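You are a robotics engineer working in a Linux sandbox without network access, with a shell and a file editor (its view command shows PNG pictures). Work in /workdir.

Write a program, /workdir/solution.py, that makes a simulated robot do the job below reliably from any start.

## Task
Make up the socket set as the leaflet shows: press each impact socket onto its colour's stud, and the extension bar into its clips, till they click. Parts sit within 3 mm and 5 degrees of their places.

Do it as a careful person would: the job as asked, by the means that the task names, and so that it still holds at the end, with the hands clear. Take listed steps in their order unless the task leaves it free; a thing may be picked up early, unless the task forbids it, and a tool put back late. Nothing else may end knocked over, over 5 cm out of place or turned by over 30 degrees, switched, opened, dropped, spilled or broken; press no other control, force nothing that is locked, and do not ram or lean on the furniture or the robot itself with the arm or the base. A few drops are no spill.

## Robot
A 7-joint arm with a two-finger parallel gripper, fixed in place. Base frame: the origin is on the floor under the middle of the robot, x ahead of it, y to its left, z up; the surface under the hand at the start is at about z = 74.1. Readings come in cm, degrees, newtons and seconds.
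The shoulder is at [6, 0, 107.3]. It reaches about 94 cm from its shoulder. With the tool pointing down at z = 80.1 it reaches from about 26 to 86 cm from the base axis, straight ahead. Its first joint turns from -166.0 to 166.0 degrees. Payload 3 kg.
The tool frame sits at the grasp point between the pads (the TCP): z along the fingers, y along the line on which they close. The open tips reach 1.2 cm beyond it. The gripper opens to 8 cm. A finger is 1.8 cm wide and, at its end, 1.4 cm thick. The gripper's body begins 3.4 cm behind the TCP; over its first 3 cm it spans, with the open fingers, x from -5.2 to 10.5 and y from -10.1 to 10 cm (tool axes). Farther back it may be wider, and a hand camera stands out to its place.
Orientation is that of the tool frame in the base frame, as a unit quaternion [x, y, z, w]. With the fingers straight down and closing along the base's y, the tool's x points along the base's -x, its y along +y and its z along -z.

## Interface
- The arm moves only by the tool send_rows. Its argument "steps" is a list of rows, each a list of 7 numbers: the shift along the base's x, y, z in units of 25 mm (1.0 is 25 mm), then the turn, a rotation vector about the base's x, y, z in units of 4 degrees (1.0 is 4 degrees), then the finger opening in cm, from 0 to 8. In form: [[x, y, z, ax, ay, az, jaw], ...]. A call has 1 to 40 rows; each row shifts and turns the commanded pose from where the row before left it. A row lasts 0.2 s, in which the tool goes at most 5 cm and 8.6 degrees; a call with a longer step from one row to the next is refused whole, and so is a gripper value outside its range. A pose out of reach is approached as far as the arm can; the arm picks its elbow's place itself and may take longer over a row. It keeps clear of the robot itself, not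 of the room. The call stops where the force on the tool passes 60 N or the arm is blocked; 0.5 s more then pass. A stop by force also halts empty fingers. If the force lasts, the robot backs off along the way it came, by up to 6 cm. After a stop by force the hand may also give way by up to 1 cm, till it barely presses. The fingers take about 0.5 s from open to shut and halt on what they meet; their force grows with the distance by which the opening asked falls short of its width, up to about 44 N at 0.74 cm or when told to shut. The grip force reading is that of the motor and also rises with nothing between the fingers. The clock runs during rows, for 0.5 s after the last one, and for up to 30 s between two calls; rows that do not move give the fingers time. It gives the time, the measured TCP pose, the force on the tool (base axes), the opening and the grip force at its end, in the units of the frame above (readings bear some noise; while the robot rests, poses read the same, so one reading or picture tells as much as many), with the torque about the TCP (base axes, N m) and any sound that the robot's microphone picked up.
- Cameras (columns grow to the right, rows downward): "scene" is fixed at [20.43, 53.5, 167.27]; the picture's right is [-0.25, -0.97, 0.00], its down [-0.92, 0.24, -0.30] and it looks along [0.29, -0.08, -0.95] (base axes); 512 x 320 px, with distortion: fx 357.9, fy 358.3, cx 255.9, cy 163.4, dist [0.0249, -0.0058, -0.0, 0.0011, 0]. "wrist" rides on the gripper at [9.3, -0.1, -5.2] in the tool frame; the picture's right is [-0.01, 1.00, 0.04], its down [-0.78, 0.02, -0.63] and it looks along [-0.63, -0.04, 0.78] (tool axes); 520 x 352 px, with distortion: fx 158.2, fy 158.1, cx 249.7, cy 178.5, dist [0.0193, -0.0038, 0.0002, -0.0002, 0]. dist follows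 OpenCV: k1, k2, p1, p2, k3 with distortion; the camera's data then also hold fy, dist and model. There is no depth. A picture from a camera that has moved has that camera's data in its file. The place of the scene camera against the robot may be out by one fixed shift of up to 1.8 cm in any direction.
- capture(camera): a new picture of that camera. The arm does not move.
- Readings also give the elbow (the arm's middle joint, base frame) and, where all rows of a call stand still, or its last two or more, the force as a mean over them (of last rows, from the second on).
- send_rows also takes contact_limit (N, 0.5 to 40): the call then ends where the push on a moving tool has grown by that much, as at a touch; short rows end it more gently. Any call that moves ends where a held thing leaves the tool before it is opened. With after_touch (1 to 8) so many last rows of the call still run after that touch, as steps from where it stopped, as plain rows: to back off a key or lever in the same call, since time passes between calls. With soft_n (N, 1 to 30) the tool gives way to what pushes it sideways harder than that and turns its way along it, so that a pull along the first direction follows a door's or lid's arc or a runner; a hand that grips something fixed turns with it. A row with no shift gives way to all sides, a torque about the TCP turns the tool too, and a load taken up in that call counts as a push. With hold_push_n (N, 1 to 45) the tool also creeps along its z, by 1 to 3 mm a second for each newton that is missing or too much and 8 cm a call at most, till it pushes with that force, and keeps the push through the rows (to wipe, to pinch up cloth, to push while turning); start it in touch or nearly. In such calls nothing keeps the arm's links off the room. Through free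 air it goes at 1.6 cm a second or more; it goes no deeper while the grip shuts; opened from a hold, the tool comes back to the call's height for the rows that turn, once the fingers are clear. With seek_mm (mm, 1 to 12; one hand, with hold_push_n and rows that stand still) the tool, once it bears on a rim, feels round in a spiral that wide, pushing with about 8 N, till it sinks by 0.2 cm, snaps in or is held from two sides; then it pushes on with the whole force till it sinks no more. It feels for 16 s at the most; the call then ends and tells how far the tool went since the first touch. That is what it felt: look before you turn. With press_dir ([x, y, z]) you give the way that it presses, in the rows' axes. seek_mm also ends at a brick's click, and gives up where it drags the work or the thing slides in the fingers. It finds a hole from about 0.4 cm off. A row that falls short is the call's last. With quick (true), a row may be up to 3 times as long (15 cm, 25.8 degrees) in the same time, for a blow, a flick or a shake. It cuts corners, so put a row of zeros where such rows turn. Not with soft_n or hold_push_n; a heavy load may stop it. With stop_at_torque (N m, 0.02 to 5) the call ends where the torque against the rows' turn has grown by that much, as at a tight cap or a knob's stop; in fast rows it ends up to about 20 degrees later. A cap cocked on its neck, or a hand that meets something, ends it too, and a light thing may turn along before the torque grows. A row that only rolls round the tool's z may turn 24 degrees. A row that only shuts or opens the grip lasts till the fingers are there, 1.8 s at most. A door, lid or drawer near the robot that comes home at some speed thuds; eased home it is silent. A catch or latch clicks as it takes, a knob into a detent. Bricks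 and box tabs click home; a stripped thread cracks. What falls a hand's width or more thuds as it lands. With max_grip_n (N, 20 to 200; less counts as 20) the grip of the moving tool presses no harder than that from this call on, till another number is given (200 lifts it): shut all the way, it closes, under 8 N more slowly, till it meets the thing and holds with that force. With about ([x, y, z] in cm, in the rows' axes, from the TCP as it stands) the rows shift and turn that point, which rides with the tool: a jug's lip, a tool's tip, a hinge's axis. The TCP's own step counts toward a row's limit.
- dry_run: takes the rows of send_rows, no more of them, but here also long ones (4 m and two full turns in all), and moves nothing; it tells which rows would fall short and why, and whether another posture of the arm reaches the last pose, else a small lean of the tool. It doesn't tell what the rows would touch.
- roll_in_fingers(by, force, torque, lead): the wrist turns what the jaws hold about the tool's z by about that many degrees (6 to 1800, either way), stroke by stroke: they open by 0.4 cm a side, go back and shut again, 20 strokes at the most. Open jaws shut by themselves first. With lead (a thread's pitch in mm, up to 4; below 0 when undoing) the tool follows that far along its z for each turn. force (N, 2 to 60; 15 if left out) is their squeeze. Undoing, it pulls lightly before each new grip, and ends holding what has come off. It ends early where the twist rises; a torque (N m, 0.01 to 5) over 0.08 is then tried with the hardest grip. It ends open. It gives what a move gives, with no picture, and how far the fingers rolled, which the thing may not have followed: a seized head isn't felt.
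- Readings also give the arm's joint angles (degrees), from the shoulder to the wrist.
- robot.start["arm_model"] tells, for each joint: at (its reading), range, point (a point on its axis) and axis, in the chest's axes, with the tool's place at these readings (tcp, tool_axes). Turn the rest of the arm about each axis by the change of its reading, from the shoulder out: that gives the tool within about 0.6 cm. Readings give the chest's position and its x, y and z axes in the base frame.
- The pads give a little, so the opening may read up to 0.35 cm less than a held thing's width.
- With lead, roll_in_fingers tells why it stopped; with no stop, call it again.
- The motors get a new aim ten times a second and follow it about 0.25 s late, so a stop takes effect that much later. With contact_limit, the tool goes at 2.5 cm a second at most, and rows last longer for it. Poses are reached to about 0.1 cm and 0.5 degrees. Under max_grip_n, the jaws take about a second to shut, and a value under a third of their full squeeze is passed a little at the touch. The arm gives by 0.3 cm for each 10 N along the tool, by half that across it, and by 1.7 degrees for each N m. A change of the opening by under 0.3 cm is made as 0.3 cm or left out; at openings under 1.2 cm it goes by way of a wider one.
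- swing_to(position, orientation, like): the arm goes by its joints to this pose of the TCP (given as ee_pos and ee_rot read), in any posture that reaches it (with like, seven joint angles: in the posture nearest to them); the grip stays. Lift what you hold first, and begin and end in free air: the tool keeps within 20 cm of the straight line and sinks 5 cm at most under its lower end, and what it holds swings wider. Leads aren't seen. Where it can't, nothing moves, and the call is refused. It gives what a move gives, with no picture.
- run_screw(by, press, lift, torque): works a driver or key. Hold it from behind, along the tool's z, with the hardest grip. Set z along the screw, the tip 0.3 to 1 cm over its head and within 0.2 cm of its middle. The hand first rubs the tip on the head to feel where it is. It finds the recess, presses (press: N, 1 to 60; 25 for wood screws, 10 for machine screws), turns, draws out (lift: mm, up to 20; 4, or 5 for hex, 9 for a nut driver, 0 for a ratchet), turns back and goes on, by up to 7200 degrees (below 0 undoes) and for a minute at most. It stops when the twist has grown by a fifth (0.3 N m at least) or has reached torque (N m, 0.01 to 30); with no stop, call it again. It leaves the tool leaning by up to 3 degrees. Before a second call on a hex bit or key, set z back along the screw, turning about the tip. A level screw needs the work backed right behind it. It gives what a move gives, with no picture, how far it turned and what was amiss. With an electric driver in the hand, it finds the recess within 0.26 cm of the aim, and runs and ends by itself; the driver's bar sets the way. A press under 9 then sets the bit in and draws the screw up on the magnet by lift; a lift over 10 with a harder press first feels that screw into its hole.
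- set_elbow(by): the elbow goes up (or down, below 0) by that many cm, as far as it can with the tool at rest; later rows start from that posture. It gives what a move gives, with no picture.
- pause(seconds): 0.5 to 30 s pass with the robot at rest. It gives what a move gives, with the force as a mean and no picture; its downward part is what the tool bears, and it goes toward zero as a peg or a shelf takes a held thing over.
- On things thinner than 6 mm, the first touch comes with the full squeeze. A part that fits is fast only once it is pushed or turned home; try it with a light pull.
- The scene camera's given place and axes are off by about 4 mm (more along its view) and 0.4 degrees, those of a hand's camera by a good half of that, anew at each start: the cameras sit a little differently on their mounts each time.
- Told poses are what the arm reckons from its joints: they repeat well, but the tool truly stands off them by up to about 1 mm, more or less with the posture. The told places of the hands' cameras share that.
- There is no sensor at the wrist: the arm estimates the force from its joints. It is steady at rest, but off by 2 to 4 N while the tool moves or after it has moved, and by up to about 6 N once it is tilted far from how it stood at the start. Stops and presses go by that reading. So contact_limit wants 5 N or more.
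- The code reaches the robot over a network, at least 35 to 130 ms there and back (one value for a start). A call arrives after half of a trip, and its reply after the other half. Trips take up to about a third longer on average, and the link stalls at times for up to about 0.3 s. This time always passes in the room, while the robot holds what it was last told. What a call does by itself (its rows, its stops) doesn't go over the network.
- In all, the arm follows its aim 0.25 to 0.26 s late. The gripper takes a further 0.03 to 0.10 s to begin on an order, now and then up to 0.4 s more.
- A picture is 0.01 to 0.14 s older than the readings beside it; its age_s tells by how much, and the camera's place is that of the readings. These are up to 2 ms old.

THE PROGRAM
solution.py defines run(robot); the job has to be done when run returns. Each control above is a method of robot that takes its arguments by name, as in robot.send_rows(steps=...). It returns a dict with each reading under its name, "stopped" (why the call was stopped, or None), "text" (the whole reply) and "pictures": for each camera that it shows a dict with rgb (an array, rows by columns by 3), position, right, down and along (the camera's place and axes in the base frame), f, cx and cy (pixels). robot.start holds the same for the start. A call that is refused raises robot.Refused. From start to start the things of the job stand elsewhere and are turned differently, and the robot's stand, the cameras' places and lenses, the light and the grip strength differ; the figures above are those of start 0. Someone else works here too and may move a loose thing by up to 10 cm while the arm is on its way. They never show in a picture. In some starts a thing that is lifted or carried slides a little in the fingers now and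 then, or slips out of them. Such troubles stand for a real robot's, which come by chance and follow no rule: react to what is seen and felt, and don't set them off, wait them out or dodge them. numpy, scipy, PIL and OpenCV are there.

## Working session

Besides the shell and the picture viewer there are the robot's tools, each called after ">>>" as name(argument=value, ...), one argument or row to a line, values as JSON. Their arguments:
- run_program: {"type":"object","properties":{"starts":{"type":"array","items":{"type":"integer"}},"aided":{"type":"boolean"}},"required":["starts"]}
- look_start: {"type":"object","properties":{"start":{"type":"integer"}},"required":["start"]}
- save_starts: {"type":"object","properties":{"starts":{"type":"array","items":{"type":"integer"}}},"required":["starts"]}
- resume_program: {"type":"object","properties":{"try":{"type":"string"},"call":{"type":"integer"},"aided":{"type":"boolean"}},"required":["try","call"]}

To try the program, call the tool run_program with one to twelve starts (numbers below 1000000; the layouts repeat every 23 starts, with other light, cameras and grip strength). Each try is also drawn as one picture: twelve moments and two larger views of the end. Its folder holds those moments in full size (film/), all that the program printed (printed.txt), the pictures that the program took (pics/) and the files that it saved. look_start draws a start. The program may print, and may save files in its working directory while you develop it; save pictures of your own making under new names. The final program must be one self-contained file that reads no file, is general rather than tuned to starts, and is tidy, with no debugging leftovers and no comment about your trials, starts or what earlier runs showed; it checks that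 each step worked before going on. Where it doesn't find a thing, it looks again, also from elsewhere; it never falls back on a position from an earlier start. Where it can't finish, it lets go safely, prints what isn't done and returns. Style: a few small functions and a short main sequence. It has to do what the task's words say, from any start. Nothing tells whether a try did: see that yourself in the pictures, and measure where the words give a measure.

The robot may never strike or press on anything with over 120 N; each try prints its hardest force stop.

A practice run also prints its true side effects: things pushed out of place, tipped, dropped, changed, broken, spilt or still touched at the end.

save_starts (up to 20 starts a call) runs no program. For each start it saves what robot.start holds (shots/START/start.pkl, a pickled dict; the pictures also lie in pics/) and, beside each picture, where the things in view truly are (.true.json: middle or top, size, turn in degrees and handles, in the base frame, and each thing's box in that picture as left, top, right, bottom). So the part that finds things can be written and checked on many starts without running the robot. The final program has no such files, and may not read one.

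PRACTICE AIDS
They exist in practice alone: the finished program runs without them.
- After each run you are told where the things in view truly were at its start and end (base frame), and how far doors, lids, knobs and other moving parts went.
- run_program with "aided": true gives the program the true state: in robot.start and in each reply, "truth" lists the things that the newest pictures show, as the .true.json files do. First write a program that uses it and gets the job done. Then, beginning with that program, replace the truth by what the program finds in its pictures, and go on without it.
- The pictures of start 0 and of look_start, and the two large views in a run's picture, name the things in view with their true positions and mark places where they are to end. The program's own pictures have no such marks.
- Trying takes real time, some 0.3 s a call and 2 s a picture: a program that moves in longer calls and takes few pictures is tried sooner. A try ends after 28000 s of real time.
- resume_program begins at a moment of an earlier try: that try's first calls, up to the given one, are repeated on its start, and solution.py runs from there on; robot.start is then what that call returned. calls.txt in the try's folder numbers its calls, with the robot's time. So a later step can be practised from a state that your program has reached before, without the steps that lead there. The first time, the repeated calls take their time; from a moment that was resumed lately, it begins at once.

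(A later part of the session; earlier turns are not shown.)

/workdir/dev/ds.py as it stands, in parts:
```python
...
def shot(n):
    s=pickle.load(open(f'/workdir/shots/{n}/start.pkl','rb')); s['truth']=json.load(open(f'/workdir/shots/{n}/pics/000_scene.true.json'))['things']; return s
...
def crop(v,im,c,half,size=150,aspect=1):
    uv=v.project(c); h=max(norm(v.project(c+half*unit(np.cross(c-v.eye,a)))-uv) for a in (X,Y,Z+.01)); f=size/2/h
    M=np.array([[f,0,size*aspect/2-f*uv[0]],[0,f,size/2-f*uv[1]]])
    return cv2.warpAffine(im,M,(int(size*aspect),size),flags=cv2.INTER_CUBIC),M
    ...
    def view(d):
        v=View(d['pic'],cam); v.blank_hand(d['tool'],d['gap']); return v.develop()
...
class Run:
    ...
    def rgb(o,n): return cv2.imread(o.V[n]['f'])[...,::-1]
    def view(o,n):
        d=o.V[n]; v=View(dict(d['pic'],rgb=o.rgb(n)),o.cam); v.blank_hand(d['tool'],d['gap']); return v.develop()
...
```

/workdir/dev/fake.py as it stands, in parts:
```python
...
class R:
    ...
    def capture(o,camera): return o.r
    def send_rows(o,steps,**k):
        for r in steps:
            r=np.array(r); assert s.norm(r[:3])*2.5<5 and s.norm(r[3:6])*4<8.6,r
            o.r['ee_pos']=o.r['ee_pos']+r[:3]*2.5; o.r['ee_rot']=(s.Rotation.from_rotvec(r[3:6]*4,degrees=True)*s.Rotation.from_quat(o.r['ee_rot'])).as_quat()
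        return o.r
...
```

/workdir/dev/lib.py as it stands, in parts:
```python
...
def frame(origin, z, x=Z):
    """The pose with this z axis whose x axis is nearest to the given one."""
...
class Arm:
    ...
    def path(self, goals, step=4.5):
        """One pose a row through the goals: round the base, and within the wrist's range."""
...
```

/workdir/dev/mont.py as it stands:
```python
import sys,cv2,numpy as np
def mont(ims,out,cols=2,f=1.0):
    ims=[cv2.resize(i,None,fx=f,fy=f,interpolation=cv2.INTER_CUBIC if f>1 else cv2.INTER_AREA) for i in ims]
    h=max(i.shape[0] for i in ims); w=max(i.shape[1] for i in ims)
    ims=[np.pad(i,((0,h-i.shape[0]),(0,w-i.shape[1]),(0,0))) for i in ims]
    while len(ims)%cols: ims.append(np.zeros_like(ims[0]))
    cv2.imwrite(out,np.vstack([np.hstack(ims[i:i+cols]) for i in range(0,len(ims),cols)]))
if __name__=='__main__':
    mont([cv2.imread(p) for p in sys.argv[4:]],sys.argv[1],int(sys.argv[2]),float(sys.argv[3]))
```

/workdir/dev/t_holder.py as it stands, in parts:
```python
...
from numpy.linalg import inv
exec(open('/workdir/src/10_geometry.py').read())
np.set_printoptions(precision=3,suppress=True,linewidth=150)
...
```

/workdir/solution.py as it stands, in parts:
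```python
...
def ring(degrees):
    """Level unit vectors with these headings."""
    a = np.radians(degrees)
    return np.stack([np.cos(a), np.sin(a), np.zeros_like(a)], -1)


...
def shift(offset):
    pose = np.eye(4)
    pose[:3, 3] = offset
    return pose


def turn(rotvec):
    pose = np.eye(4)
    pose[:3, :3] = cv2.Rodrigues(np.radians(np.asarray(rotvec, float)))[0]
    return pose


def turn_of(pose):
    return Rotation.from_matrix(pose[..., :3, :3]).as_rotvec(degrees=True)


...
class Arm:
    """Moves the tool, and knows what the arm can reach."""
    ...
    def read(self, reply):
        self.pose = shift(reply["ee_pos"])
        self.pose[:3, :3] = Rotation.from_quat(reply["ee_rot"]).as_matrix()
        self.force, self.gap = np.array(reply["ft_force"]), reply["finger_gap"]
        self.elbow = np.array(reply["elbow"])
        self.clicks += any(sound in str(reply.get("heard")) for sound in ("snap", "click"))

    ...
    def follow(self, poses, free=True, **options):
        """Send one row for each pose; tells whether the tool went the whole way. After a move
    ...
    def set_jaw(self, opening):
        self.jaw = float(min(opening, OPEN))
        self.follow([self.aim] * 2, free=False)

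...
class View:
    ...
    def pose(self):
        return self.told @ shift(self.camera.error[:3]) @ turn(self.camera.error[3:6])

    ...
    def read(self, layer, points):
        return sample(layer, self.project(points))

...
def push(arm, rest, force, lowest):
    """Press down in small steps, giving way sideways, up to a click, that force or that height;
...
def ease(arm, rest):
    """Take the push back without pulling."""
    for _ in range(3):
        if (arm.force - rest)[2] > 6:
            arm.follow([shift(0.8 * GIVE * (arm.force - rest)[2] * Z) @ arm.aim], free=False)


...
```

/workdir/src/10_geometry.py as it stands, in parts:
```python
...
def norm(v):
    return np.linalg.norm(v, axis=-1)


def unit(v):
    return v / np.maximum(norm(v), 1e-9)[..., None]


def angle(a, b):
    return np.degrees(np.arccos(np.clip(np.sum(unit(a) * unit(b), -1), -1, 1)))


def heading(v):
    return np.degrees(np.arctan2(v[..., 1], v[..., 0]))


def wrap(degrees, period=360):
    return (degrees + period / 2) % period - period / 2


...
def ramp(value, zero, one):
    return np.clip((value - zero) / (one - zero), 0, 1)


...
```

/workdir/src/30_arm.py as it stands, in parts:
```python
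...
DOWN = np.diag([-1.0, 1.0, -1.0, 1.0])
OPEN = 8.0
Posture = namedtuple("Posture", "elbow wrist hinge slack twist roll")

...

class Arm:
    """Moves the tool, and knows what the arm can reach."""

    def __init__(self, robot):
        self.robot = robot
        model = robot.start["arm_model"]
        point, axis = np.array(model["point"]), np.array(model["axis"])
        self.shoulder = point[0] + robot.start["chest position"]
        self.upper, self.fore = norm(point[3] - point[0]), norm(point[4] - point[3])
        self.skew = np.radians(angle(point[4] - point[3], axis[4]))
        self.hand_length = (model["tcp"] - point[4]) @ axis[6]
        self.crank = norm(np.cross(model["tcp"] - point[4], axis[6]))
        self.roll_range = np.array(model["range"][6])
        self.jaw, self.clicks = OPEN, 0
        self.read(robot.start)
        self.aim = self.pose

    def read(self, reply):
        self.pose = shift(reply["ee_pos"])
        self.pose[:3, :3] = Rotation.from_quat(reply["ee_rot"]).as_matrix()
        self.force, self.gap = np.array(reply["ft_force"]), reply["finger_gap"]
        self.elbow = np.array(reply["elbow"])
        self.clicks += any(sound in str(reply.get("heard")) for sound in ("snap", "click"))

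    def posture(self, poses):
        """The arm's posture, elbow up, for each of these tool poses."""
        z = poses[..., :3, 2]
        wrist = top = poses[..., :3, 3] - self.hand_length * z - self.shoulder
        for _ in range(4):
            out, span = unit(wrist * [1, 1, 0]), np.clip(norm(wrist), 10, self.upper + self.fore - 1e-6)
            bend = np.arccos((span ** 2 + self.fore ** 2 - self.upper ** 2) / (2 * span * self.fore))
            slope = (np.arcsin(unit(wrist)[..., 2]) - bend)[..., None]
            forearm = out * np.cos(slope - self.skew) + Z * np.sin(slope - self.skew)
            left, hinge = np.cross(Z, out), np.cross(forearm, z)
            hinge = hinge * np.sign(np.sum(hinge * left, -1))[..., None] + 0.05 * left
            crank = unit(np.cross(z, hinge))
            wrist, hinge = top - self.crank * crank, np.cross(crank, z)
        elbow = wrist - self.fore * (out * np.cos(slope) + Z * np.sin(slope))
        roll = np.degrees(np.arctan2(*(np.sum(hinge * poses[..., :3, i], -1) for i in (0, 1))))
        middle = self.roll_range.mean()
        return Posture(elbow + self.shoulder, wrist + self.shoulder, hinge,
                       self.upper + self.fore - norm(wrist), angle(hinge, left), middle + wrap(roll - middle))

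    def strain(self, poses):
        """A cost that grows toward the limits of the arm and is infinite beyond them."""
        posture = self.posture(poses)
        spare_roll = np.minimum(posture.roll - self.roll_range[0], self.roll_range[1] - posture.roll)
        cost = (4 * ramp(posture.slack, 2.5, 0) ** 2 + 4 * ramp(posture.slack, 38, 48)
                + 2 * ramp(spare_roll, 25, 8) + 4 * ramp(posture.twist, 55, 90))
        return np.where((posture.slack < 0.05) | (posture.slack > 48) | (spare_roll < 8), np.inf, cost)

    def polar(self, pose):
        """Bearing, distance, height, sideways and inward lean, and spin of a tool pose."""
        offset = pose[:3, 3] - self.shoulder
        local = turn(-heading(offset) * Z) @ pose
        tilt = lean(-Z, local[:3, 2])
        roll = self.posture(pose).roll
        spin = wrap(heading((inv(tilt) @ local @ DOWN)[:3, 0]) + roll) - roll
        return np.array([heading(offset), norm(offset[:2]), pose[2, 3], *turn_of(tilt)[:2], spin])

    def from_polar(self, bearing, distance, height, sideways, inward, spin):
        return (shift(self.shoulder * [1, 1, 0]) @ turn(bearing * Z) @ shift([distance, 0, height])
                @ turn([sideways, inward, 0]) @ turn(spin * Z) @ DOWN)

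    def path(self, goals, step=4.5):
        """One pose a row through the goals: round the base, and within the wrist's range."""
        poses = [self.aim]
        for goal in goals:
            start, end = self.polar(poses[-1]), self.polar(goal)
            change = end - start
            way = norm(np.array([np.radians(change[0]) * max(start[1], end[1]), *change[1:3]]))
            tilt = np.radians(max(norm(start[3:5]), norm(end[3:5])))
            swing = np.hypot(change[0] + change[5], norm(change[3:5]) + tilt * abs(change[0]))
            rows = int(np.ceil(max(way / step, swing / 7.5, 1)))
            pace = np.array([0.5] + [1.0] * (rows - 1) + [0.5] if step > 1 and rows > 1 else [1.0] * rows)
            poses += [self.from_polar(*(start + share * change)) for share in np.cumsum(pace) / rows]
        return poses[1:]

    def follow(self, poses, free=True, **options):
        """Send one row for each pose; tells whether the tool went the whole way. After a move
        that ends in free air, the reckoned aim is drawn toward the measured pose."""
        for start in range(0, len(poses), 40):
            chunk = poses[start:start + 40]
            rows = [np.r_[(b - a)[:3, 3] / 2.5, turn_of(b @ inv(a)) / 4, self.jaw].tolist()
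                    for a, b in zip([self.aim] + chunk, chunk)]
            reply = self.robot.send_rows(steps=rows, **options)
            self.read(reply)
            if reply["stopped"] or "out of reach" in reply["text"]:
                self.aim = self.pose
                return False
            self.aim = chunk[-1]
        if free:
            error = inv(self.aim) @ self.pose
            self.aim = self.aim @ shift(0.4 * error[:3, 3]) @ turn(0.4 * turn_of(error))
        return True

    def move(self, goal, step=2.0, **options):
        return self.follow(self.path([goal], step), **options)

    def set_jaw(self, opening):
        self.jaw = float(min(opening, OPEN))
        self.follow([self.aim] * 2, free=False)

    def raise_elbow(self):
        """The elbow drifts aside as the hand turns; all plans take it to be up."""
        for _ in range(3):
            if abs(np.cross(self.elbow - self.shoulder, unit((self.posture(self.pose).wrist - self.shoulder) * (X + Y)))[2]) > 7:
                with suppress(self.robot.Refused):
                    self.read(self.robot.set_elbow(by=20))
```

```bash
cd /workdir; rm -f v/a.png; python3 - <<'E'
import sys; sys.path.insert(0,'dev')
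from ds import *
R=Run('018_start8')
ims=[]
for n in (557,585,587):
    v=R.view(n); t=R.V[n]['all']['extension bar']; print(t)
    im,M=crop(v,np.ascontiguousarray(R.rgb(n)[...,::-1]),np.array(t['centre'],float),9,480); ims.append((255*(im/255)**0.75).astype(np.uint8))
print(R.V[585]['holder']@R.parts['ex'].seat, R.D['scale'])
cv2.imwrite('v/a.png',np.hstack(ims))
E
```

```text
{'name': 'long extension bar', 'centre': [62.7, 4.8, 81.3], 'size': [14.0, 2.4, 2.4], 'yaw': -178.0, 'tilt': 3, 'foot_top_z': [80.0, 82.6]}
{'name': 'long extension bar', 'centre': [62.7, 4.8, 76.1], 'size': [14.0, 2.4, 2.4], 'yaw': -178.0, 'tilt': 11, 'foot_top_z': [74.7, 77.6]}
{'name': 'long extension bar', 'centre': [62.7, 4.8, 76.1], 'size': [14.0, 2.4, 2.4], 'yaw': -178.0, 'tilt': 11, 'foot_top_z': [74.7, 77.6]}
[[ 0.   -0.03 -1.   62.62]
 [ 0.    1.   -0.03  4.77]
 [ 1.    0.    0.   76.11]
 [ 0.    0.    0.    1.  ]] 0.9952270699644662
```

View /workdir/v/a.png

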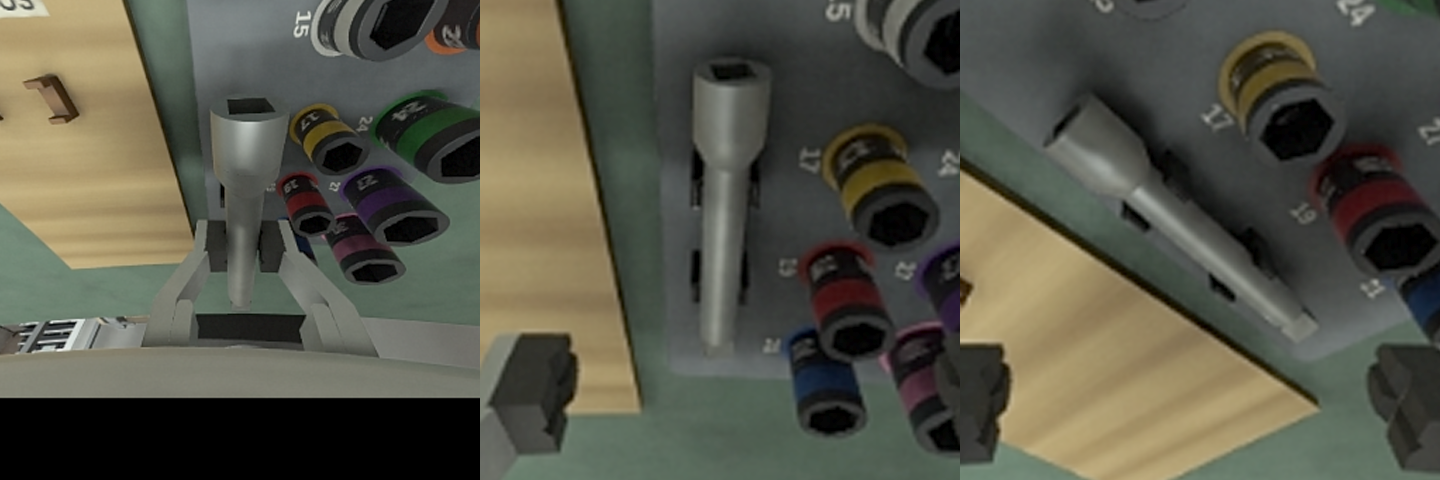

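```bash
cd /workdir
cat > dev/xbar.py <<'E'

def run(robot):
    import pickle
    np.set_printoptions(precision=2,suppress=True)
    arm=Arm.__new__(Arm); arm.robot=robot; arm.jaw=0; arm.clicks=0; arm.read(robot.start); arm.aim=arm.pose
    top=arm.pose.copy()
    def truth():
        r=robot.capture(camera='wrist'); return [t for t in r['truth'] if 'extension' in t['name']][0]
    t=truth(); c=np.array(t['centre']); ax=ring(np.array(t['yaw'])); print(t)
    def go(P,n):
        a=arm.aim; arm.follow([shift(a[:3,3]+(P-a)[:3,3]*s)@turn(s*turn_of(P@inv(a)))@shift(-a[:3,3])@a for s in np.arange(1,n+1)/n])
    for roll in ROLLS:
        P=shift(c)@turn(roll*ax)@shift(-c)@top
        go(shift(-3*Z)@P,8); go(shift(-4.9*Z)@P,5)
        rest=arm.force; t0=truth()
        ck=push(arm,rest,FORCE,0); t=truth()
        print(roll,ck,(arm.force-rest),t0['tilt'],t['centre'],t['tilt'],t['yaw'],t['foot_top_z'])
        ease(arm,rest)
        if ck:
            arm.set_jaw(3); t=truth(); print(t); break
        go(shift(-3*Z)@P,5)
E
echo "ROLLS=(20,12,8,4,0,-4,-8,-12); FORCE=18" > dev/xp.py; dev/build.sh dev/xbar.py dev/xp.py; cat dev/build.sh; tail -3 solution.py
```

```text
#!/bin/bash
# usage: build.sh [hook files...]  -> solution.py (and dev/lib.py without hooks)
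cd /workdir
python3 - "$@" <<'PY'
import glob,sys
s='\n\n\n'.join(open(f).read().strip('\n') for f in sorted(glob.glob('src/*.py')))+'\n'
open('dev/lib.py','w').write(s)
open('solution.py','w').write(s+''.join(open(f).read() for f in sys.argv[1:]))
PY
python3 -c "import ast;ast.parse(open('solution.py').read())"
            arm.set_jaw(3); t=truth(); print(t); break
        go(shift(-3*Z)@P,5)
ROLLS=(20,12,8,4,0,-4,-8,-12); FORCE=18
```

>>> resume_program(
  try="018_start8",
  call=558,
  aided=true,
)

```text
start 8: the program ran to its end; ended at 911 s after 16 calls; force stops 0; side effects: wj pump crank was pushed out of place; the hand isn't clear of wj sockets socket17; picture: runs/020_start8/film.png
truly, at the start (base frame, cm): socket holder middle [62.8, -0.9, 75.0], turned -178.0 degrees; fifteen-millimetre impact socket middle [58.4, 12.8, 75.3], turned -23.0 degrees; seventeen-millimetre impact socket middle [82.4, 14.1, 74.4], turned -4.0 degrees; nineteen-millimetre impact socket middle [69.5, -13.7, 74.6], turned -61.0 degrees; twenty-one-millimetre impact socket middle [78.5, 28.0, 74.7], turned -160.0 degrees; twenty-two-millimetre impact socket middle [69.9, -21.5, 76.0], turned 123.0 degrees; twenty-four-millimetre impact socket middle [58.4, -14.4, 75.2], turned 145.0 degrees; twenty-seven-millimetre impact socket middle [78.6, -3.2, 75.2], turned -122.0 degrees; thirty-millimetre impact socket middle [47.3, 20.4, 76.1], turned 4.0 degrees; long extension bar middle [67.2, 19.1, 75.7], turned 95.0 degrees; socket set parts board middle [58.9, 18.3, 74.3], turned 95.0 degrees; pump crank middle [50.0, 47.1, 77.2], turned -84.0 degrees; shaft cap middle [58.9, 42.1, 74.8], turned -84.0 degrees; priming stopper middle [57.3, 47.6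, 75.3], turned -84.0 degrees; wing nut middle [67.3, 42.7, 75.1], turned -89.0 degrees; wing nut middle [63.8, 47.4, 75.1], turned -114.0 degrees
truly, at the end (base frame, cm): socket holder middle [62.9, -0.9, 75.0], turned -178.0 degrees; fifteen-millimetre impact socket middle [71.5, -0.2, 76.5], turned 90.0 degrees; seventeen-millimetre impact socket middle [65.7, -0.4, 76.5], turned 93.0 degrees; nineteen-millimetre impact socket middle [60.0, -0.6, 76.5], turned 92.0 degrees; twenty-one-millimetre impact socket middle [54.2, -0.8, 76.5], turned 92.0 degrees; twenty-two-millimetre impact socket middle [71.7, -6.0, 76.5], turned 91.0 degrees; twenty-four-millimetre impact socket middle [66.0, -6.2, 76.6], turned -178.0 degrees; twenty-seven-millimetre impact socket middle [60.2, -6.4, 76.6], turned -178.0 degrees; thirty-millimetre impact socket middle [54.4, -6.6, 76.6], turned 3.0 degrees; long extension bar middle [62.7, 4.8, 76.2], turned -178.0 degrees; socket set parts board middle [59.0, 18.3, 74.3], turned 95.0 degrees; leaflet middle [95.1, 0.2, 86.6], turned -84.0 degrees; socket set parts board middle [66.2, -30.8, 73.6], turned 119.0 degrees; shaft cap middle [58.9, 42.1, 74.8], turned -84.0 degrees; wing nut middle [67.3, 42.7, 75.1], turned -89.0 degrees; wing nut middle [63.8, 47.4, 75.1], turned -114.0 degrees
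{'name': 'long extension bar', 'centre': [62.7, 4.8, 81.3], 'size': [14.0, 2.4, 2.4], 'yaw': -178.0, 'tilt': 3, 'foot_top_z': [80.0, 82.6]}
20 True [-3.3 -2.  19.4] 17 [62.8, 4.9, 76.2] 16 -178.0 [74.7, 77.6]
{'name': 'long extension bar', 'centre': [62.7, 4.8, 76.2], 'size': [14.0, 2.4, 2.4], 'yaw': -178.0, 'tilt': 16, 'foot_top_z': [74.7, 77.6]}
```

```bash
cd /workdir; awk '$1>=559 && $1<=584' runs/018_start8/log.txt | sed 's/  */ /g' | cut -c1-60 | tr '\n' ';'
cat > dev/xpull.py <<'E'

def run(robot):
    np.set_printoptions(precision=2,suppress=True)
    arm=Arm.__new__(Arm); arm.robot=robot; arm.jaw=0; arm.clicks=0; arm.read(robot.start); arm.aim=arm.pose
    def truth():
        r=robot.capture(camera='wrist'); return [(t['centre'],t['tilt']) for t in r['truth'] if 'extension' in t['name'] or 'holder' in t['name']]
    print(truth())
    for i in range(8):
        arm.follow([shift(0.3*Z)@arm.aim]*3,free=False); print(arm.pose[2,3],arm.force,arm.gap,arm.clicks,truth() if i%2 else '')
E
dev/build.sh dev/xpull.py
```

```text
561 902 z 78.12 -2 0 -1 ;562 903 z 77.94 -1 -0 -0 ;563 904 z 77.61 -1 -0 -1 ;564 905 z 77.38 1 -1 -1 ;565 906 z 77.14 1 -1 0 ;566 907 z 76.94 2 -2 0 ;567 907 z 76.77 2 -1 0 ;568 908 z 76.78 -2 -2 8 ;569 909 z 76.78 1 -2 12 ;570 910 z 76.78 -1 -2 10 ;571 911 z 76.78 -4 -2 16 ;572 912 z 76.77 -6 -1 22 ;573 912 z 76.76 -8 -3 30 ;574 913 z 76.74 -6 -2 33 ;575 914 z 76.67 -10 -4 44 ;576 915 z 76.57 -7 -2 40 ;577 916 z 76.49 -7 -4 46 ;578 916 z 76.41 -6 -2 42 ;579 917 z 76.30 -8 -2 54 ;580 918 z 76.29 1 3 9 ;581 919 z 76.31 3 2 5 ;583 922 pressed [ 4.82 57.06 76.74 -2.35 -0.11 177.01];
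```

>>> resume_program(
  try="018_start8",
  call=581,
  aided=true,
)

```text
start 8: the program ran to its end; ended at 929 s after 13 calls; force stops 0; side effects: wj pump crank was pushed out of place; wj sockets bar is still touched; picture: runs/021_start8/film.png
truly, at the start (base frame, cm): socket holder middle [62.8, -0.9, 75.0], turned -178.0 degrees; fifteen-millimetre impact socket middle [58.4, 12.8, 75.3], turned -23.0 degrees; seventeen-millimetre impact socket middle [82.4, 14.1, 74.4], turned -4.0 degrees; nineteen-millimetre impact socket middle [69.5, -13.7, 74.6], turned -61.0 degrees; twenty-one-millimetre impact socket middle [78.5, 28.0, 74.7], turned -160.0 degrees; twenty-two-millimetre impact socket middle [69.9, -21.5, 76.0], turned 123.0 degrees; twenty-four-millimetre impact socket middle [58.4, -14.4, 75.2], turned 145.0 degrees; twenty-seven-millimetre impact socket middle [78.6, -3.2, 75.2], turned -122.0 degrees; thirty-millimetre impact socket middle [47.3, 20.4, 76.1], turned 4.0 degrees; long extension bar middle [67.2, 19.1, 75.7], turned 95.0 degrees; socket set parts board middle [58.9, 18.3, 74.3], turned 95.0 degrees; pump crank middle [50.0, 47.1, 77.2], turned -84.0 degrees; shaft cap middle [58.9, 42.1, 74.8], turned -84.0 degrees; priming stopper middle [57.3, 47.6, 75.3], turned -84.0 degrees; wing nut middle [67.3, 42.7, 75.1], turned -89.0 degrees; wing nut middle [63.8, 47.4, 75.1], turned -114.0 degrees
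truly, at the end (base frame, cm): socket holder middle [62.9, -0.9, 75.0], turned -178.0 degrees; fifteen-millimetre impact socket middle [71.5, -0.2, 76.5], turned 90.0 degrees; seventeen-millimetre impact socket middle [65.8, -0.5, 76.5], turned 93.0 degrees; nineteen-millimetre impact socket middle [60.0, -0.6, 76.5], turned 92.0 degrees; twenty-one-millimetre impact socket middle [54.2, -0.9, 76.5], turned 91.0 degrees; twenty-two-millimetre impact socket middle [71.7, -6.0, 76.5], turned 91.0 degrees; twenty-four-millimetre impact socket middle [66.0, -6.2, 76.6], turned -178.0 degrees; twenty-seven-millimetre impact socket middle [60.2, -6.4, 76.6], turned -178.0 degrees; thirty-millimetre impact socket middle [54.4, -6.6, 76.6], turned 3.0 degrees; long extension bar middle [62.5, 4.7, 78.3], turned -178.0 degrees; socket set parts board middle [59.0, 18.3, 74.3], turned 95.0 degrees; leaflet middle [95.1, 0.2, 86.6], turned -84.0 degrees; socket set parts board middle [66.2, -30.8, 73.6], turned 119.0 degrees; shaft cap middle [58.9, 42.1, 74.8], turned -84.0 degrees; wing nut middle [67.3, 42.7, 75.1], turned -89.0 degrees; wing nut middle [63.8, 47.4, 75.1], turned -114.0 degrees
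[([62.9, -0.9, 75.0], 0), ([62.7, 4.8, 76.2], 11)]
76.34 [-0.2  3.8  1.4] 1.53 0 
76.6 [-0.2  3.9 -0.9] 1.53 0 [([62.9, -0.9, 75.0], 0), ([62.5, 4.8, 76.5], 11)]
76.9 [ 0.2  3.4 -1.6] 1.53 0 
77.27 [-0.6 -1.3 -2. ] 1.53 0 [([62.9, -0.9, 75.0], 0), ([62.5, 4.7, 77.1], 11)]
77.61 [-0.6 -1.  -1.8] 1.53 0 
77.88 [ 0.  -0.2 -2.1] 1.53 0 [([62.9, -0.9, 75.0], 0), ([62.6, 4.7, 77.7], 11)]
78.16 [-0.5 -0.8 -2.1] 1.53 0 
78.49 [-0.4  0.2 -2.2] 1.53 0 [([62.9, -0.9, 75.0], 0), ([62.5, 4.7, 78.3], 11)]
```

```bash
cd /workdir; cat > dev/xbar.py <<'E'

def run(robot):
    np.set_printoptions(precision=2,suppress=True)
    arm=Arm.__new__(Arm); arm.robot=robot; arm.jaw=0; arm.clicks=0; arm.read(robot.start); arm.aim=arm.pose
    rd=arm.read
    def read(r): rd(r); arm.tq=r['torque']
    arm.read=read
    def truth():
        r=robot.capture(camera='wrist'); return [t for t in r['truth'] if 'extension' in t['name']][0]
    t=truth(); B=frame(np.array(t['centre']),Z,ring(np.array(t['yaw']))); top=arm.pose
    for dx,dy,dz,roll,pitch,yaw in STEPS:
        arm.follow([B@shift([dx,dy,dz])@turn([roll,pitch,yaw])@inv(B)@top]*3,free=False); t=truth()
        print((dx,dy,dz,roll,pitch,yaw),arm.pose[2,3],arm.force.round(),arm.tq,t['centre'],t['tilt'],arm.clicks)
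        if arm.clicks: break
E
echo "STEPS=[(0,0,-z,0,0,0) for z in (.2,.4,.6,.8)]+[(0,0,-.8,0,p,0) for p in (2,-2)]+[(0,y,-.8,0,0,0) for y in (.15,-.15)]+[(x,0,-.8,0,0,0) for x in (.25,-.25)]+[(0,0,-.8,r,0,0) for r in (5,10,15,20)]" > dev/xp.py; dev/build.sh dev/xbar.py dev/xp.py
```

```text
(no output)
```

>>> resume_program(
  try="018_start8",
  call=567,
  aided=true,
)

```text
start 8: the program ran to its end; ended at 926 s after 29 calls; force stops 0; side effects: wj pump crank was pushed out of place; wj sockets bar is still touched; picture: runs/022_start8/film.png
truly, at the start (base frame, cm): socket holder middle [62.8, -0.9, 75.0], turned -178.0 degrees; fifteen-millimetre impact socket middle [58.4, 12.8, 75.3], turned -23.0 degrees; seventeen-millimetre impact socket middle [82.4, 14.1, 74.4], turned -4.0 degrees; nineteen-millimetre impact socket middle [69.5, -13.7, 74.6], turned -61.0 degrees; twenty-one-millimetre impact socket middle [78.5, 28.0, 74.7], turned -160.0 degrees; twenty-two-millimetre impact socket middle [69.9, -21.5, 76.0], turned 123.0 degrees; twenty-four-millimetre impact socket middle [58.4, -14.4, 75.2], turned 145.0 degrees; twenty-seven-millimetre impact socket middle [78.6, -3.2, 75.2], turned -122.0 degrees; thirty-millimetre impact socket middle [47.3, 20.4, 76.1], turned 4.0 degrees; long extension bar middle [67.2, 19.1, 75.7], turned 95.0 degrees; socket set parts board middle [58.9, 18.3, 74.3], turned 95.0 degrees; pump crank middle [50.0, 47.1, 77.2], turned -84.0 degrees; shaft cap middle [58.9, 42.1, 74.8], turned -84.0 degrees; priming stopper middle [57.3, 47.6, 75.3], turned -84.0 degrees; wing nut middle [67.3, 42.7, 75.1], turned -89.0 degrees; wing nut middle [63.8, 47.4, 75.1], turned -114.0 degrees
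truly, at the end (base frame, cm): socket holder middle [62.9, -0.9, 75.0], turned -178.0 degrees; fifteen-millimetre impact socket middle [71.5, -0.2, 76.5], turned 90.0 degrees; seventeen-millimetre impact socket middle [65.7, -0.4, 76.5], turned 93.0 degrees; nineteen-millimetre impact socket middle [60.0, -0.6, 76.5], turned 92.0 degrees; twenty-one-millimetre impact socket middle [54.2, -0.8, 76.5], turned 92.0 degrees; twenty-two-millimetre impact socket middle [71.7, -6.0, 76.5], turned 91.0 degrees; twenty-four-millimetre impact socket middle [66.0, -6.2, 76.6], turned -178.0 degrees; twenty-seven-millimetre impact socket middle [60.2, -6.4, 76.6], turned -178.0 degrees; thirty-millimetre impact socket middle [54.4, -6.6, 76.6], turned 3.0 degrees; long extension bar middle [63.0, 4.9, 76.1], turned -178.0 degrees; socket set parts board middle [59.0, 18.3, 74.3], turned 95.0 degrees; leaflet middle [95.1, 0.2, 86.6], turned -84.0 degrees; socket set parts board middle [66.2, -30.8, 73.6], turned 119.0 degrees; shaft cap middle [58.9, 42.1, 74.8], turned -84.0 degrees; wing nut middle [67.3, 42.7, 75.1], turned -89.0 degrees; wing nut middle [63.8, 47.4, 75.1], turned -114.0 degrees
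(0, 0, -0.2, 0, 0, 0) 76.78 [ 2. -1.  5.] [-0.09, 0.49, 0.05] [62.8, 4.9, 76.2] 1 0
(0, 0, -0.4, 0, 0, 0) 76.78 [ 0. -1. 10.] [-0.07, 0.54, -0.01] [62.9, 4.9, 76.2] 1 0
(0, 0, -0.6, 0, 0, 0) 76.77 [-3. -2. 14.] [-0.22, 0.23, 0.0] [62.9, 4.9, 76.2] 1 0
(0, 0, -0.8, 0, 0, 0) 76.76 [-6. -2. 21.] [-0.26, 0.17, -0.02] [62.9, 4.9, 76.2] 1 0
(0, 0, -0.8, 0, 2, 0) 76.73 [-4. -1. 19.] [-0.28, 0.25, 0.01] [62.9, 4.9, 76.2] 2 0
(0, 0, -0.8, 0, -2, 0) 76.71 [-3.  0. 19.] [-0.32, 0.06, -0.06] [63.0, 4.9, 76.2] 5 0
(0, 0.15, -0.8, 0, 0, 0) 76.69 [-1.  2. 15.] [-0.32, 0.07, -0.06] [63.0, 4.8, 76.1] 6 0
(0, -0.15, -0.8, 0, 0, 0) 76.68 [-3. -1. 15.] [-0.34, -0.03, -0.12] [63.0, 4.9, 76.1] 6 0
(0.25, 0, -0.8, 0, 0, 0) 76.66 [ 1.  0. 16.] [-0.31, -0.05, -0.06] [62.8, 4.9, 76.1] 6 0
(-0.25, 0, -0.8, 0, 0, 0) 76.66 [-5.  0. 13.] [-0.21, -0.22, 0.02] [63.1, 4.9, 76.1] 7 0
(0, 0, -0.8, 5, 0, 0) 76.66 [ 2. -2. 13.] [-0.07, -0.12, 0.02] [63.1, 4.9, 76.2] 2 0
(0, 0, -0.8, 10, 0, 0) 76.63 [ 1. -3. 12.] [0.08, 0.35, -0.01] [63.1, 4.9, 76.2] 3 0
(0, 0, -0.8, 15, 0, 0) 76.64 [-1. -3. 14.] [0.0, -0.27, 0.12] [63.0, 4.9, 76.1] 7 0
(0, 0, -0.8, 20, 0, 0) 76.62 [-0. -3. 13.] [0.07, -0.2, 0.18] [63.0, 4.9, 76.1] 12 0
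```

```bash
cd /workdir; for r in 018_start0 018_start4 018_start5 018_start8 018_start12 018_start14 019_start14; do echo -n "$r: "; awk '/   z /{if($8=="snap")printf "%s>%s(%.2f) ",f,$7,z-$4; f=$7; z=$4}' runs/$r/log.txt; echo; done
```

```text
018_start0: 11>7(0.47) 10>10(0.45) 6>6(0.23) 10>8(0.44) 13>8(0.42) 15>14(0.42) 15>11(0.44) 11>9(0.42) 19>27(0.01) 
018_start4: 21>14(0.48) 23>21(0.40) 26>22(0.49) 25>20(0.43) 30>22(0.55) 25>22(0.46) 21>27(0.42) 21>18(0.46) -2>-1(0.18) 
018_start5: 9>10(0.18) 11>11(0.07) 10>10(0.20) 10>10(0.44) 8>10(0.15) 9>8(0.20) 9>9(0.06) 13>13(0.36) -3>4(0.07) 
018_start8: 17>15(0.47) 15>11(0.47) 12>12(0.15) 16>13(0.39) 17>12(0.40) 19>15(0.44) 19>16(0.45) 14>11(0.41) 
018_start12: 12>10(0.38) 5>6(0.17) 8>4(0.36) 9>7(0.40) 9>8(0.44) 6>5(0.12) 7>7(0.20) 7>5(0.33) 2>5(-0.01) 
018_start14: 27>21(0.70) 27>16(0.83) 25>20(0.60) 27>20(0.66) 29>22(0.70) 29>16(0.86) 
019_start14: 27>22(0.62) 31>26(0.67) 26>22(0.55) 26>21(0.70) 28>21(0.57) 28>20(0.75) 28>23(0.55) 28>21(0.71) 1>3(-0.02) 
```

```bash
cd /workdir; cat > dev/xbar.py <<'E'

def run(robot):
    np.set_printoptions(precision=2,suppress=True)
    arm=Arm.__new__(Arm); arm.robot=robot; arm.jaw=0; arm.clicks=0; arm.read(robot.start); arm.aim=arm.pose
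    top=arm.pose.copy(); rd=arm.read; L=[]
    def read(r): rd(r); L.append('%.2f/%.0f,%.0f,%.0f'%(r['ee_pos'][2],*r['ft_force']))
    arm.read=read
    def truth():
        r=robot.capture(camera='wrist'); return [t for t in r['truth'] if 'extension' in t['name']][0]
    t=truth(); B=frame(np.array(t['centre']),Z,ring(np.array(t['yaw'])))
    def go(P,n):
        a=arm.aim; arm.follow([shift(a[:3,3]+(P-a)[:3,3]*s)@turn(s*turn_of(P@inv(a)))@shift(-a[:3,3])@a for s in np.arange(1,n+1)/n])
    for dx,dy,roll,pitch,yaw in TRIALS:
        P=B@shift([dx,dy,0])@turn([roll,pitch,yaw])@inv(B)@top
        go(shift(-3*Z)@P,8); go(shift(-4.9*Z)@P,5)
        rest=arm.force; t0=truth(); del L[:-1]
        ck=push(arm,rest,FORCE,0); t=truth()
        print((dx,dy,roll,pitch,yaw),arm.clicks,*L,t0['centre'],t0['tilt'],t['centre'],t['tilt'],t['yaw'])
        ease(arm,rest)
        if arm.clicks: break
        go(shift(-3*Z)@P,5)
E
echo "TRIALS=[(0,0,r,0,0) for r in (3,-2,8,14,20)]; FORCE=22" > dev/xp.py; dev/build.sh dev/xbar.py dev/xp.py
```

```text
(no output)
```

>>> resume_program(
  try="018_start8",
  call=558,
  aided=true,
)

```text
start 8: the program ran to its end; ended at 921 s after 26 calls; force stops 0; side effects: wj pump crank was pushed out of place; wj sockets bar is still touched; picture: runs/023_start8/film.png
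truly, at the start (base frame, cm): socket holder middle [62.8, -0.9, 75.0], turned -178.0 degrees; fifteen-millimetre impact socket middle [58.4, 12.8, 75.3], turned -23.0 degrees; seventeen-millimetre impact socket middle [82.4, 14.1, 74.4], turned -4.0 degrees; nineteen-millimetre impact socket middle [69.5, -13.7, 74.6], turned -61.0 degrees; twenty-one-millimetre impact socket middle [78.5, 28.0, 74.7], turned -160.0 degrees; twenty-two-millimetre impact socket middle [69.9, -21.5, 76.0], turned 123.0 degrees; twenty-four-millimetre impact socket middle [58.4, -14.4, 75.2], turned 145.0 degrees; twenty-seven-millimetre impact socket middle [78.6, -3.2, 75.2], turned -122.0 degrees; thirty-millimetre impact socket middle [47.3, 20.4, 76.1], turned 4.0 degrees; long extension bar middle [67.2, 19.1, 75.7], turned 95.0 degrees; socket set parts board middle [58.9, 18.3, 74.3], turned 95.0 degrees; pump crank middle [50.0, 47.1, 77.2], turned -84.0 degrees; shaft cap middle [58.9, 42.1, 74.8], turned -84.0 degrees; priming stopper middle [57.3, 47.6, 75.3], turned -84.0 degrees; wing nut middle [67.3, 42.7, 75.1], turned -89.0 degrees; wing nut middle [63.8, 47.4, 75.1], turned -114.0 degrees
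truly, at the end (base frame, cm): socket holder middle [62.9, -0.9, 75.0], turned -178.0 degrees; fifteen-millimetre impact socket middle [71.5, -0.2, 76.5], turned 90.0 degrees; seventeen-millimetre impact socket middle [65.7, -0.5, 76.5], turned 93.0 degrees; nineteen-millimetre impact socket middle [60.0, -0.6, 76.5], turned 92.0 degrees; twenty-one-millimetre impact socket middle [54.2, -0.9, 76.5], turned 91.0 degrees; twenty-two-millimetre impact socket middle [71.7, -6.0, 76.5], turned 91.0 degrees; twenty-four-millimetre impact socket middle [66.0, -6.2, 76.6], turned -178.0 degrees; twenty-seven-millimetre impact socket middle [60.2, -6.4, 76.6], turned -178.0 degrees; thirty-millimetre impact socket middle [54.4, -6.6, 76.6], turned 3.0 degrees; long extension bar middle [62.7, 4.8, 76.2], turned -178.0 degrees; socket set parts board middle [59.0, 18.3, 74.3], turned 95.0 degrees; leaflet middle [95.1, 0.2, 86.6], turned -84.0 degrees; socket set parts board middle [66.2, -30.8, 73.6], turned 119.0 degrees; shaft cap middle [58.9, 42.1, 74.8], turned -84.0 degrees; wing nut middle [67.3, 42.7, 75.1], turned -89.0 degrees; wing nut middle [63.8, 47.4, 75.1], turned -114.0 degrees
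(0, 0, 3, 0, 0) 0 77.05/-2,0,0 76.79/-1,1,2 76.77/-4,-0,9 76.77/-0,-1,10 76.77/-5,-0,17 76.77/-2,-1,17 76.77/-5,-1,24 [62.7, 4.8, 76.4] 1 [62.8, 4.8, 76.2] 0 -178.0
(0, 0, -2, 0, 0) 1 76.99/0,1,-1 76.77/1,2,-1 76.75/-2,2,7 76.76/-4,3,15 76.76/1,3,12 76.75/-3,1,20 76.74/-6,0,26 [62.7, 4.8, 76.4] 5 [62.8, 4.8, 76.2] 5 -178.0
```

View /workdir/start0/pics/000_scene.png

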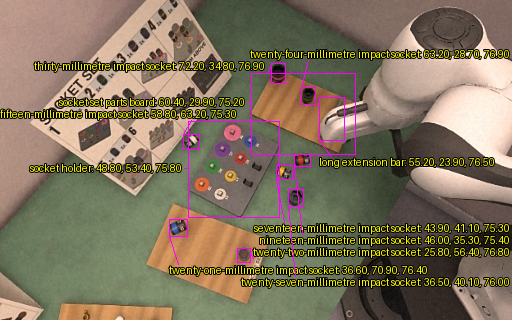

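```bash
cd /workdir; sed -i 's/arm.clicks,\*L,/arm.clicks,*L[-2:],/' dev/xbar.py; echo "TRIALS=[(x,0,3,0,0) for x in (1.0,0.7,.5,.4,.3,.2,.1)]; FORCE=28" > dev/xp.py; dev/build.sh dev/xbar.py dev/xp.py
```

```text
(no output)
```

>>> resume_program(
  try="018_start8",
  call=558,
  aided=true,
)

```text
start 8: the program ran to its end; ended at 936 s after 43 calls; force stops 0; side effects: wj pump crank was pushed out of place; wj sockets bar is still touched; picture: runs/024_start8/film.png
truly, at the start (base frame, cm): socket holder middle [62.8, -0.9, 75.0], turned -178.0 degrees; fifteen-millimetre impact socket middle [58.4, 12.8, 75.3], turned -23.0 degrees; seventeen-millimetre impact socket middle [82.4, 14.1, 74.4], turned -4.0 degrees; nineteen-millimetre impact socket middle [69.5, -13.7, 74.6], turned -61.0 degrees; twenty-one-millimetre impact socket middle [78.5, 28.0, 74.7], turned -160.0 degrees; twenty-two-millimetre impact socket middle [69.9, -21.5, 76.0], turned 123.0 degrees; twenty-four-millimetre impact socket middle [58.4, -14.4, 75.2], turned 145.0 degrees; twenty-seven-millimetre impact socket middle [78.6, -3.2, 75.2], turned -122.0 degrees; thirty-millimetre impact socket middle [47.3, 20.4, 76.1], turned 4.0 degrees; long extension bar middle [67.2, 19.1, 75.7], turned 95.0 degrees; socket set parts board middle [58.9, 18.3, 74.3], turned 95.0 degrees; pump crank middle [50.0, 47.1, 77.2], turned -84.0 degrees; shaft cap middle [58.9, 42.1, 74.8], turned -84.0 degrees; priming stopper middle [57.3, 47.6, 75.3], turned -84.0 degrees; wing nut middle [67.3, 42.7, 75.1], turned -89.0 degrees; wing nut middle [63.8, 47.4, 75.1], turned -114.0 degrees
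truly, at the end (base frame, cm): socket holder middle [62.7, -0.9, 75.0], turned -178.0 degrees; fifteen-millimetre impact socket middle [71.4, -0.1, 76.5], turned 90.0 degrees; seventeen-millimetre impact socket middle [65.6, -0.4, 76.5], turned 93.0 degrees; nineteen-millimetre impact socket middle [59.8, -0.6, 76.5], turned 93.0 degrees; twenty-one-millimetre impact socket middle [54.1, -0.9, 76.5], turned 92.0 degrees; twenty-two-millimetre impact socket middle [71.6, -5.9, 76.5], turned 92.0 degrees; twenty-four-millimetre impact socket middle [65.9, -6.2, 76.6], turned -177.0 degrees; twenty-seven-millimetre impact socket middle [60.1, -6.4, 76.6], turned -178.0 degrees; thirty-millimetre impact socket middle [54.3, -6.7, 76.6], turned 4.0 degrees; long extension bar middle [62.5, 4.9, 76.2], turned -178.0 degrees; socket set parts board middle [59.0, 18.3, 74.3], turned 95.0 degrees; leaflet middle [95.1, 0.2, 86.6], turned -84.0 degrees; socket set parts board middle [66.2, -30.8, 73.6], turned 119.0 degrees; shaft cap middle [58.9, 42.1, 74.8], turned -84.0 degrees; wing nut middle [67.3, 42.7, 75.1], turned -89.0 degrees; wing nut middle [63.8, 47.4, 75.1], turned -114.0 degrees
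(1.0, 0, 3, 0, 0) 0 76.76/-6,-2,32 76.69/-2,-1,33 [61.9, 4.8, 76.7] 1 [62.1, 4.8, 76.2] 4 -178.0
(0.7, 0, 3, 0, 0) 0 76.62/-7,2,25 76.60/-8,2,30 [62.0, 4.8, 76.5] 5 [62.2, 4.8, 76.1] 6 -178.0
(0.5, 0, 3, 0, 0) 1 76.61/-7,3,24 76.61/-0,5,24 [62.2, 4.8, 76.6] 6 [62.5, 4.9, 76.2] 6 -178.0
```

```bash
cd /workdir
python3 - <<'E'
s=open('src/30_arm.py').read()
a=s.index('class Arm:')
s=s[:a]+'''class Arm:
    """Moves the tool, and knows what the arm can reach."""

    def __init__(self, robot):
        self.robot = robot
        model = robot.start["arm_model"]
        self.points, tcp = (np.add(model[name], robot.start["chest position"]) for name in ("point", "tcp"))
        self.axes, self.ranges = np.array(model["axis"]), np.array(model["range"])
        self.shoulder = self.points[0]
        upper, fore, hand = np.diff([self.shoulder, self.points[3], self.points[4], tcp], axis=0)
        self.upper, self.upper_skew = norm(upper), angle(upper, self.axes[2])
        self.fore, self.fore_skew = norm(fore), np.radians(angle(fore, self.axes[4]))
        self.hand_length, self.crank = hand @ self.axes[6], norm(np.cross(hand, self.axes[6]))
        self.jaw, self.clicks = OPEN, 0
        self.read(robot.start)
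        self.home, self.home_joints, self.aim = self.pose, self.joints, self.pose

    def read(self, reply):
        self.pose = shift(reply["ee_pos"])
        self.pose[:3, :3] = Rotation.from_quat(reply["ee_rot"]).as_matrix()
        self.force, self.gap = np.array(reply["ft_force"]), reply["finger_gap"]
        self.joints = np.array(reply["joint angles"])
        self.clicks += any(sound in str(reply.get("heard")) for sound in ("snap", "click"))

    def bearing(self, point):
        return heading(point - self.shoulder)

    def polar_pose(self, bearing, distance, height, inward=0, spin=0):
        """A tool pose that points down, or leans in toward the base."""
        return (shift(self.shoulder * (X + Y)) @ turn(bearing * Z) @ shift([distance, 0, height])
                @ turn(inward * Y) @ turn(spin * Z) @ DOWN)

    def tool_poses(self, joints):
        """The tool's pose for each of these sets of joint angles."""
        poses = np.tile(self.home, (len(joints), 1, 1))
        for point, axis, changes in reversed(list(zip(self.points, self.axes, (joints - self.home_joints).T))):
            turns = np.array([turn(change * axis) for change in changes])
            poses = shift(point) @ turns @ shift(-point) @ poses
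        return poses

    def posture(self, poses):
        """The arm's posture, elbow up, for each of these tool poses."""
        z = poses[..., :3, 2]
        wrist = top = poses[..., :3, 3] - self.hand_length * z - self.shoulder
        for _ in range(6):
            out, span = unit(wrist * (X + Y)), np.clip(norm(wrist), 10, self.upper + self.fore - 1e-6)
            bend = np.arccos((span ** 2 + self.fore ** 2 - self.upper ** 2) / (2 * span * self.fore))
            slope = (np.arcsin(unit(wrist)[..., 2]) - bend)[..., None]
            forearm = out * np.cos(slope - self.fore_skew) + Z * np.sin(slope - self.fore_skew)
            left, hinge = np.cross(Z, out), np.cross(forearm, z)
            crank = unit(np.cross(z, hinge * np.sign(dot(hinge, left))[..., None] + 0.05 * left))
            wrist, hinge = top - self.crank * crank, np.cross(crank, z)
        elbow = wrist - self.fore * (out * np.cos(slope) + Z * np.sin(slope))
        lift = angle_round(left, Z, elbow) - self.upper_skew
        joints = np.stack([heading(wrist), lift, 0 * lift, angle_round(left, Z, forearm) - lift,
                           angle_round(forearm, left, hinge), angle_round(hinge, forearm, z),
                           angle_round(z, hinge, poses[..., :3, 1])], -1)
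        middle = self.ranges.mean(1)
        return Posture(middle + wrap(joints - middle), elbow + self.shoulder, wrist + self.shoulder, hinge,
                       self.upper + self.fore - norm(wrist))

    def strain(self, poses):
        """A cost that grows toward the limits of the arm and is infinite beyond them."""
        joints, *_, slack = self.posture(poses)
        spare = np.minimum(joints - self.ranges[:, 0], self.ranges[:, 1] - joints).min(-1)
        cost = (4 * ramp(slack, 2.5, 0) ** 2 + 4 * ramp(slack, 38, 48)
                + 3 * ramp(spare, 25, 5) ** 2 + 4 * ramp(abs(joints[..., 4]), 55, 90))
        return np.where((slack < 0.05) | (slack > 48) | (spare < 5), np.inf, cost)

    def swing(self, joints, goal=None):
        """Turn all joints evenly to these angles, which bring the tool near the goal; tells whether it got there."""
        legs = int(np.max(abs(joints - self.joints) / LONGEST_SWING)) + 1
        stops = np.linspace(self.joints, joints, legs + 1)[1:]
        poses = self.tool_poses(stops)
        poses[-1] = poses[-1] if goal is None else goal
        for stop, pose in zip(stops, poses):
            try:
                reply = self.robot.swing_to(position=pose[:3, 3].tolist(), like=stop.tolist(),
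                                            orientation=Rotation.from_matrix(pose[:3, :3]).as_quat().tolist())
                arrived = self.settle(reply, pose)
            except self.robot.Refused:
                arrived = self.move(pose)
            if not arrived:
                return False
        return True

    def settle(self, reply, aim):
        """Take in the reply to a move; tells whether the tool went the whole way."""
        self.read(reply)
        arrived = not reply["stopped"] and "out of reach" not in reply["text"]
        self.aim = aim if arrived else self.pose
        return arrived

    def follow(self, poses, **options):
        """Send one row for each pose; tells whether the tool went the whole way."""
        for chunk in (poses[start:start + 40] for start in range(0, len(poses), 40)):
            rows = [np.r_[(b - a)[:3, 3] / 2.5, turn_of(b @ inv(a)) / 4, self.jaw].tolist()
                    for a, b in zip([self.aim] + chunk, chunk)]
            if not self.settle(self.robot.send_rows(steps=rows, **options), chunk[-1]):
                return False
        return True

    def move(self, goal, step=2.0, **options):
        """Go straight to a goal in free air; tells whether the tool got there."""
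        way, swivel = (goal - self.aim)[:3, 3], turn_of(inv(self.aim) @ goal)
        shares = np.linspace(0, 1, int(max(norm(way) / step, norm(swivel) / 6)) + 2)[1:]
        if not self.follow([shift(share * way) @ self.aim @ turn(share * swivel) for share in shares], **options):
            return False
        error = inv(self.aim) @ self.pose  # rows are relative, so the reckoned aim must not drift off the tool
        self.aim = self.aim @ shift(0.4 * error[:3, 3]) @ turn(0.4 * turn_of(error))
        return True

    def set_jaw(self, opening):
        self.jaw = float(min(opening, OPEN))
        self.follow([self.aim] * 2)
'''
s=s.replace('''Posture = namedtuple("Posture", "elbow wrist hinge slack twist roll")''','''LONGEST_SWING = np.array([55, 55, 55, 55, 55, 55, 130])  # for each joint, in one call
Posture = namedtuple("Posture", "joints elbow wrist hinge slack")''')
open('src/30_arm.py','w').write(s)

s=open('src/10_geometry.py').read()
s=s.replace('''def angle(a, b):
    return np.degrees(np.arccos(np.clip(np.sum(unit(a) * unit(b), -1), -1, 1)))
''','''def dot(a, b):
    return np.sum(a * b, -1)


def angle(a, b):
    return np.degrees(np.arccos(np.clip(dot(unit(a), unit(b)), -1, 1)))


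def angle_round(axis, start, end):
    return np.degrees(np.arctan2(dot(np.cross(start, end), axis), dot(start, end)))
''')
open('src/10_geometry.py','w').write(s)
E
dev/build.sh; cat > dev/t13.py <<'E'
from ds import *
s=shot(0); arm=Arm(type('R',(),dict(start=s)))
rng=np.random.default_rng(0); P=[];par=[]
for i in range(4000):
    d=rng.uniform(35,88); a=rng.uniform(0,360); t=rng.uniform(0,55); p=arm.polar_pose(0,d,rng.uniform(76,90),0,rng.uniform(-120,200))
    p[:3,:3]=turn(t*ring(np.array(a)))[:3,:3]@p[:3,:3]; P.append(p); par.append((d,*(t*ring(np.array(a)))[:2]))
P=np.array(P); ok=np.isfinite(arm.strain(P)); J=arm.posture(P).joints; F=arm.tool_poses(J)
e=norm((F-P)[:,:3,3]); r=norm(turn_of(F@inv(P)))
print(ok.mean(),np.quantile(e[ok],[.5,.8,.9,.95,.99,1]),np.quantile(r[ok],[.5,.8,.9,.95,.99,1]))
for i in np.argsort(-e*ok)[:200:20]: print(np.round(par[i]),J[i].round(),e[i].round(1),r[i].round(1),arm.strain(P[i]).round(1))
E
cd dev; python3 t13.py
```

```text
0.70125 [ 0.22  0.59  0.83  1.05  5.45 10.6 ] [ 0.62  1.59  2.09  2.54 18.25 28.96]
[ 36. -38. -20.] [  12.   24.    0.  158.  -84.   43. -163.] 10.6 22.2 3.9
[ 53.  -5. -18.] [  -0.   24.    0.  135.  -21.    4. -107.] 6.3 8.6 0.0
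[ 75.  10. -38.] [ -9.  53.   0.  93. -42.  -8.  16.] 4.6 13.6 0.0
[ 71.  13. -35.] [  4.  34.   0. 109.  73.  10. -43.] 3.7 2.8 2.1
[ 53.   6. -16.] [  2.  22.   0. 137.  33.   6.  66.] 2.9 5.2 0.0
[ 78.   7. -34.] [ 2. 58.  0. 83. 36.  5. 75.] 1.5 3.0 0.0
[ 74.  21. -30.] [   0.   46.    0.   95.   64.   21. -112.] 1.1 2.5 1.0
[ 81.  30. -39.] [  -2.   48.    0.   83.   74.   30. -142.] 1.0 2.5 2.1
[ 50. -16. -22.] [ -4.  15.   0. 141. -77.  14.  87.] 1.0 2.7 2.5
[ 48.  24. -12.] [ -1.  19.   0. 140.  66.  25.  17.] 1.0 2.4 1.3
```

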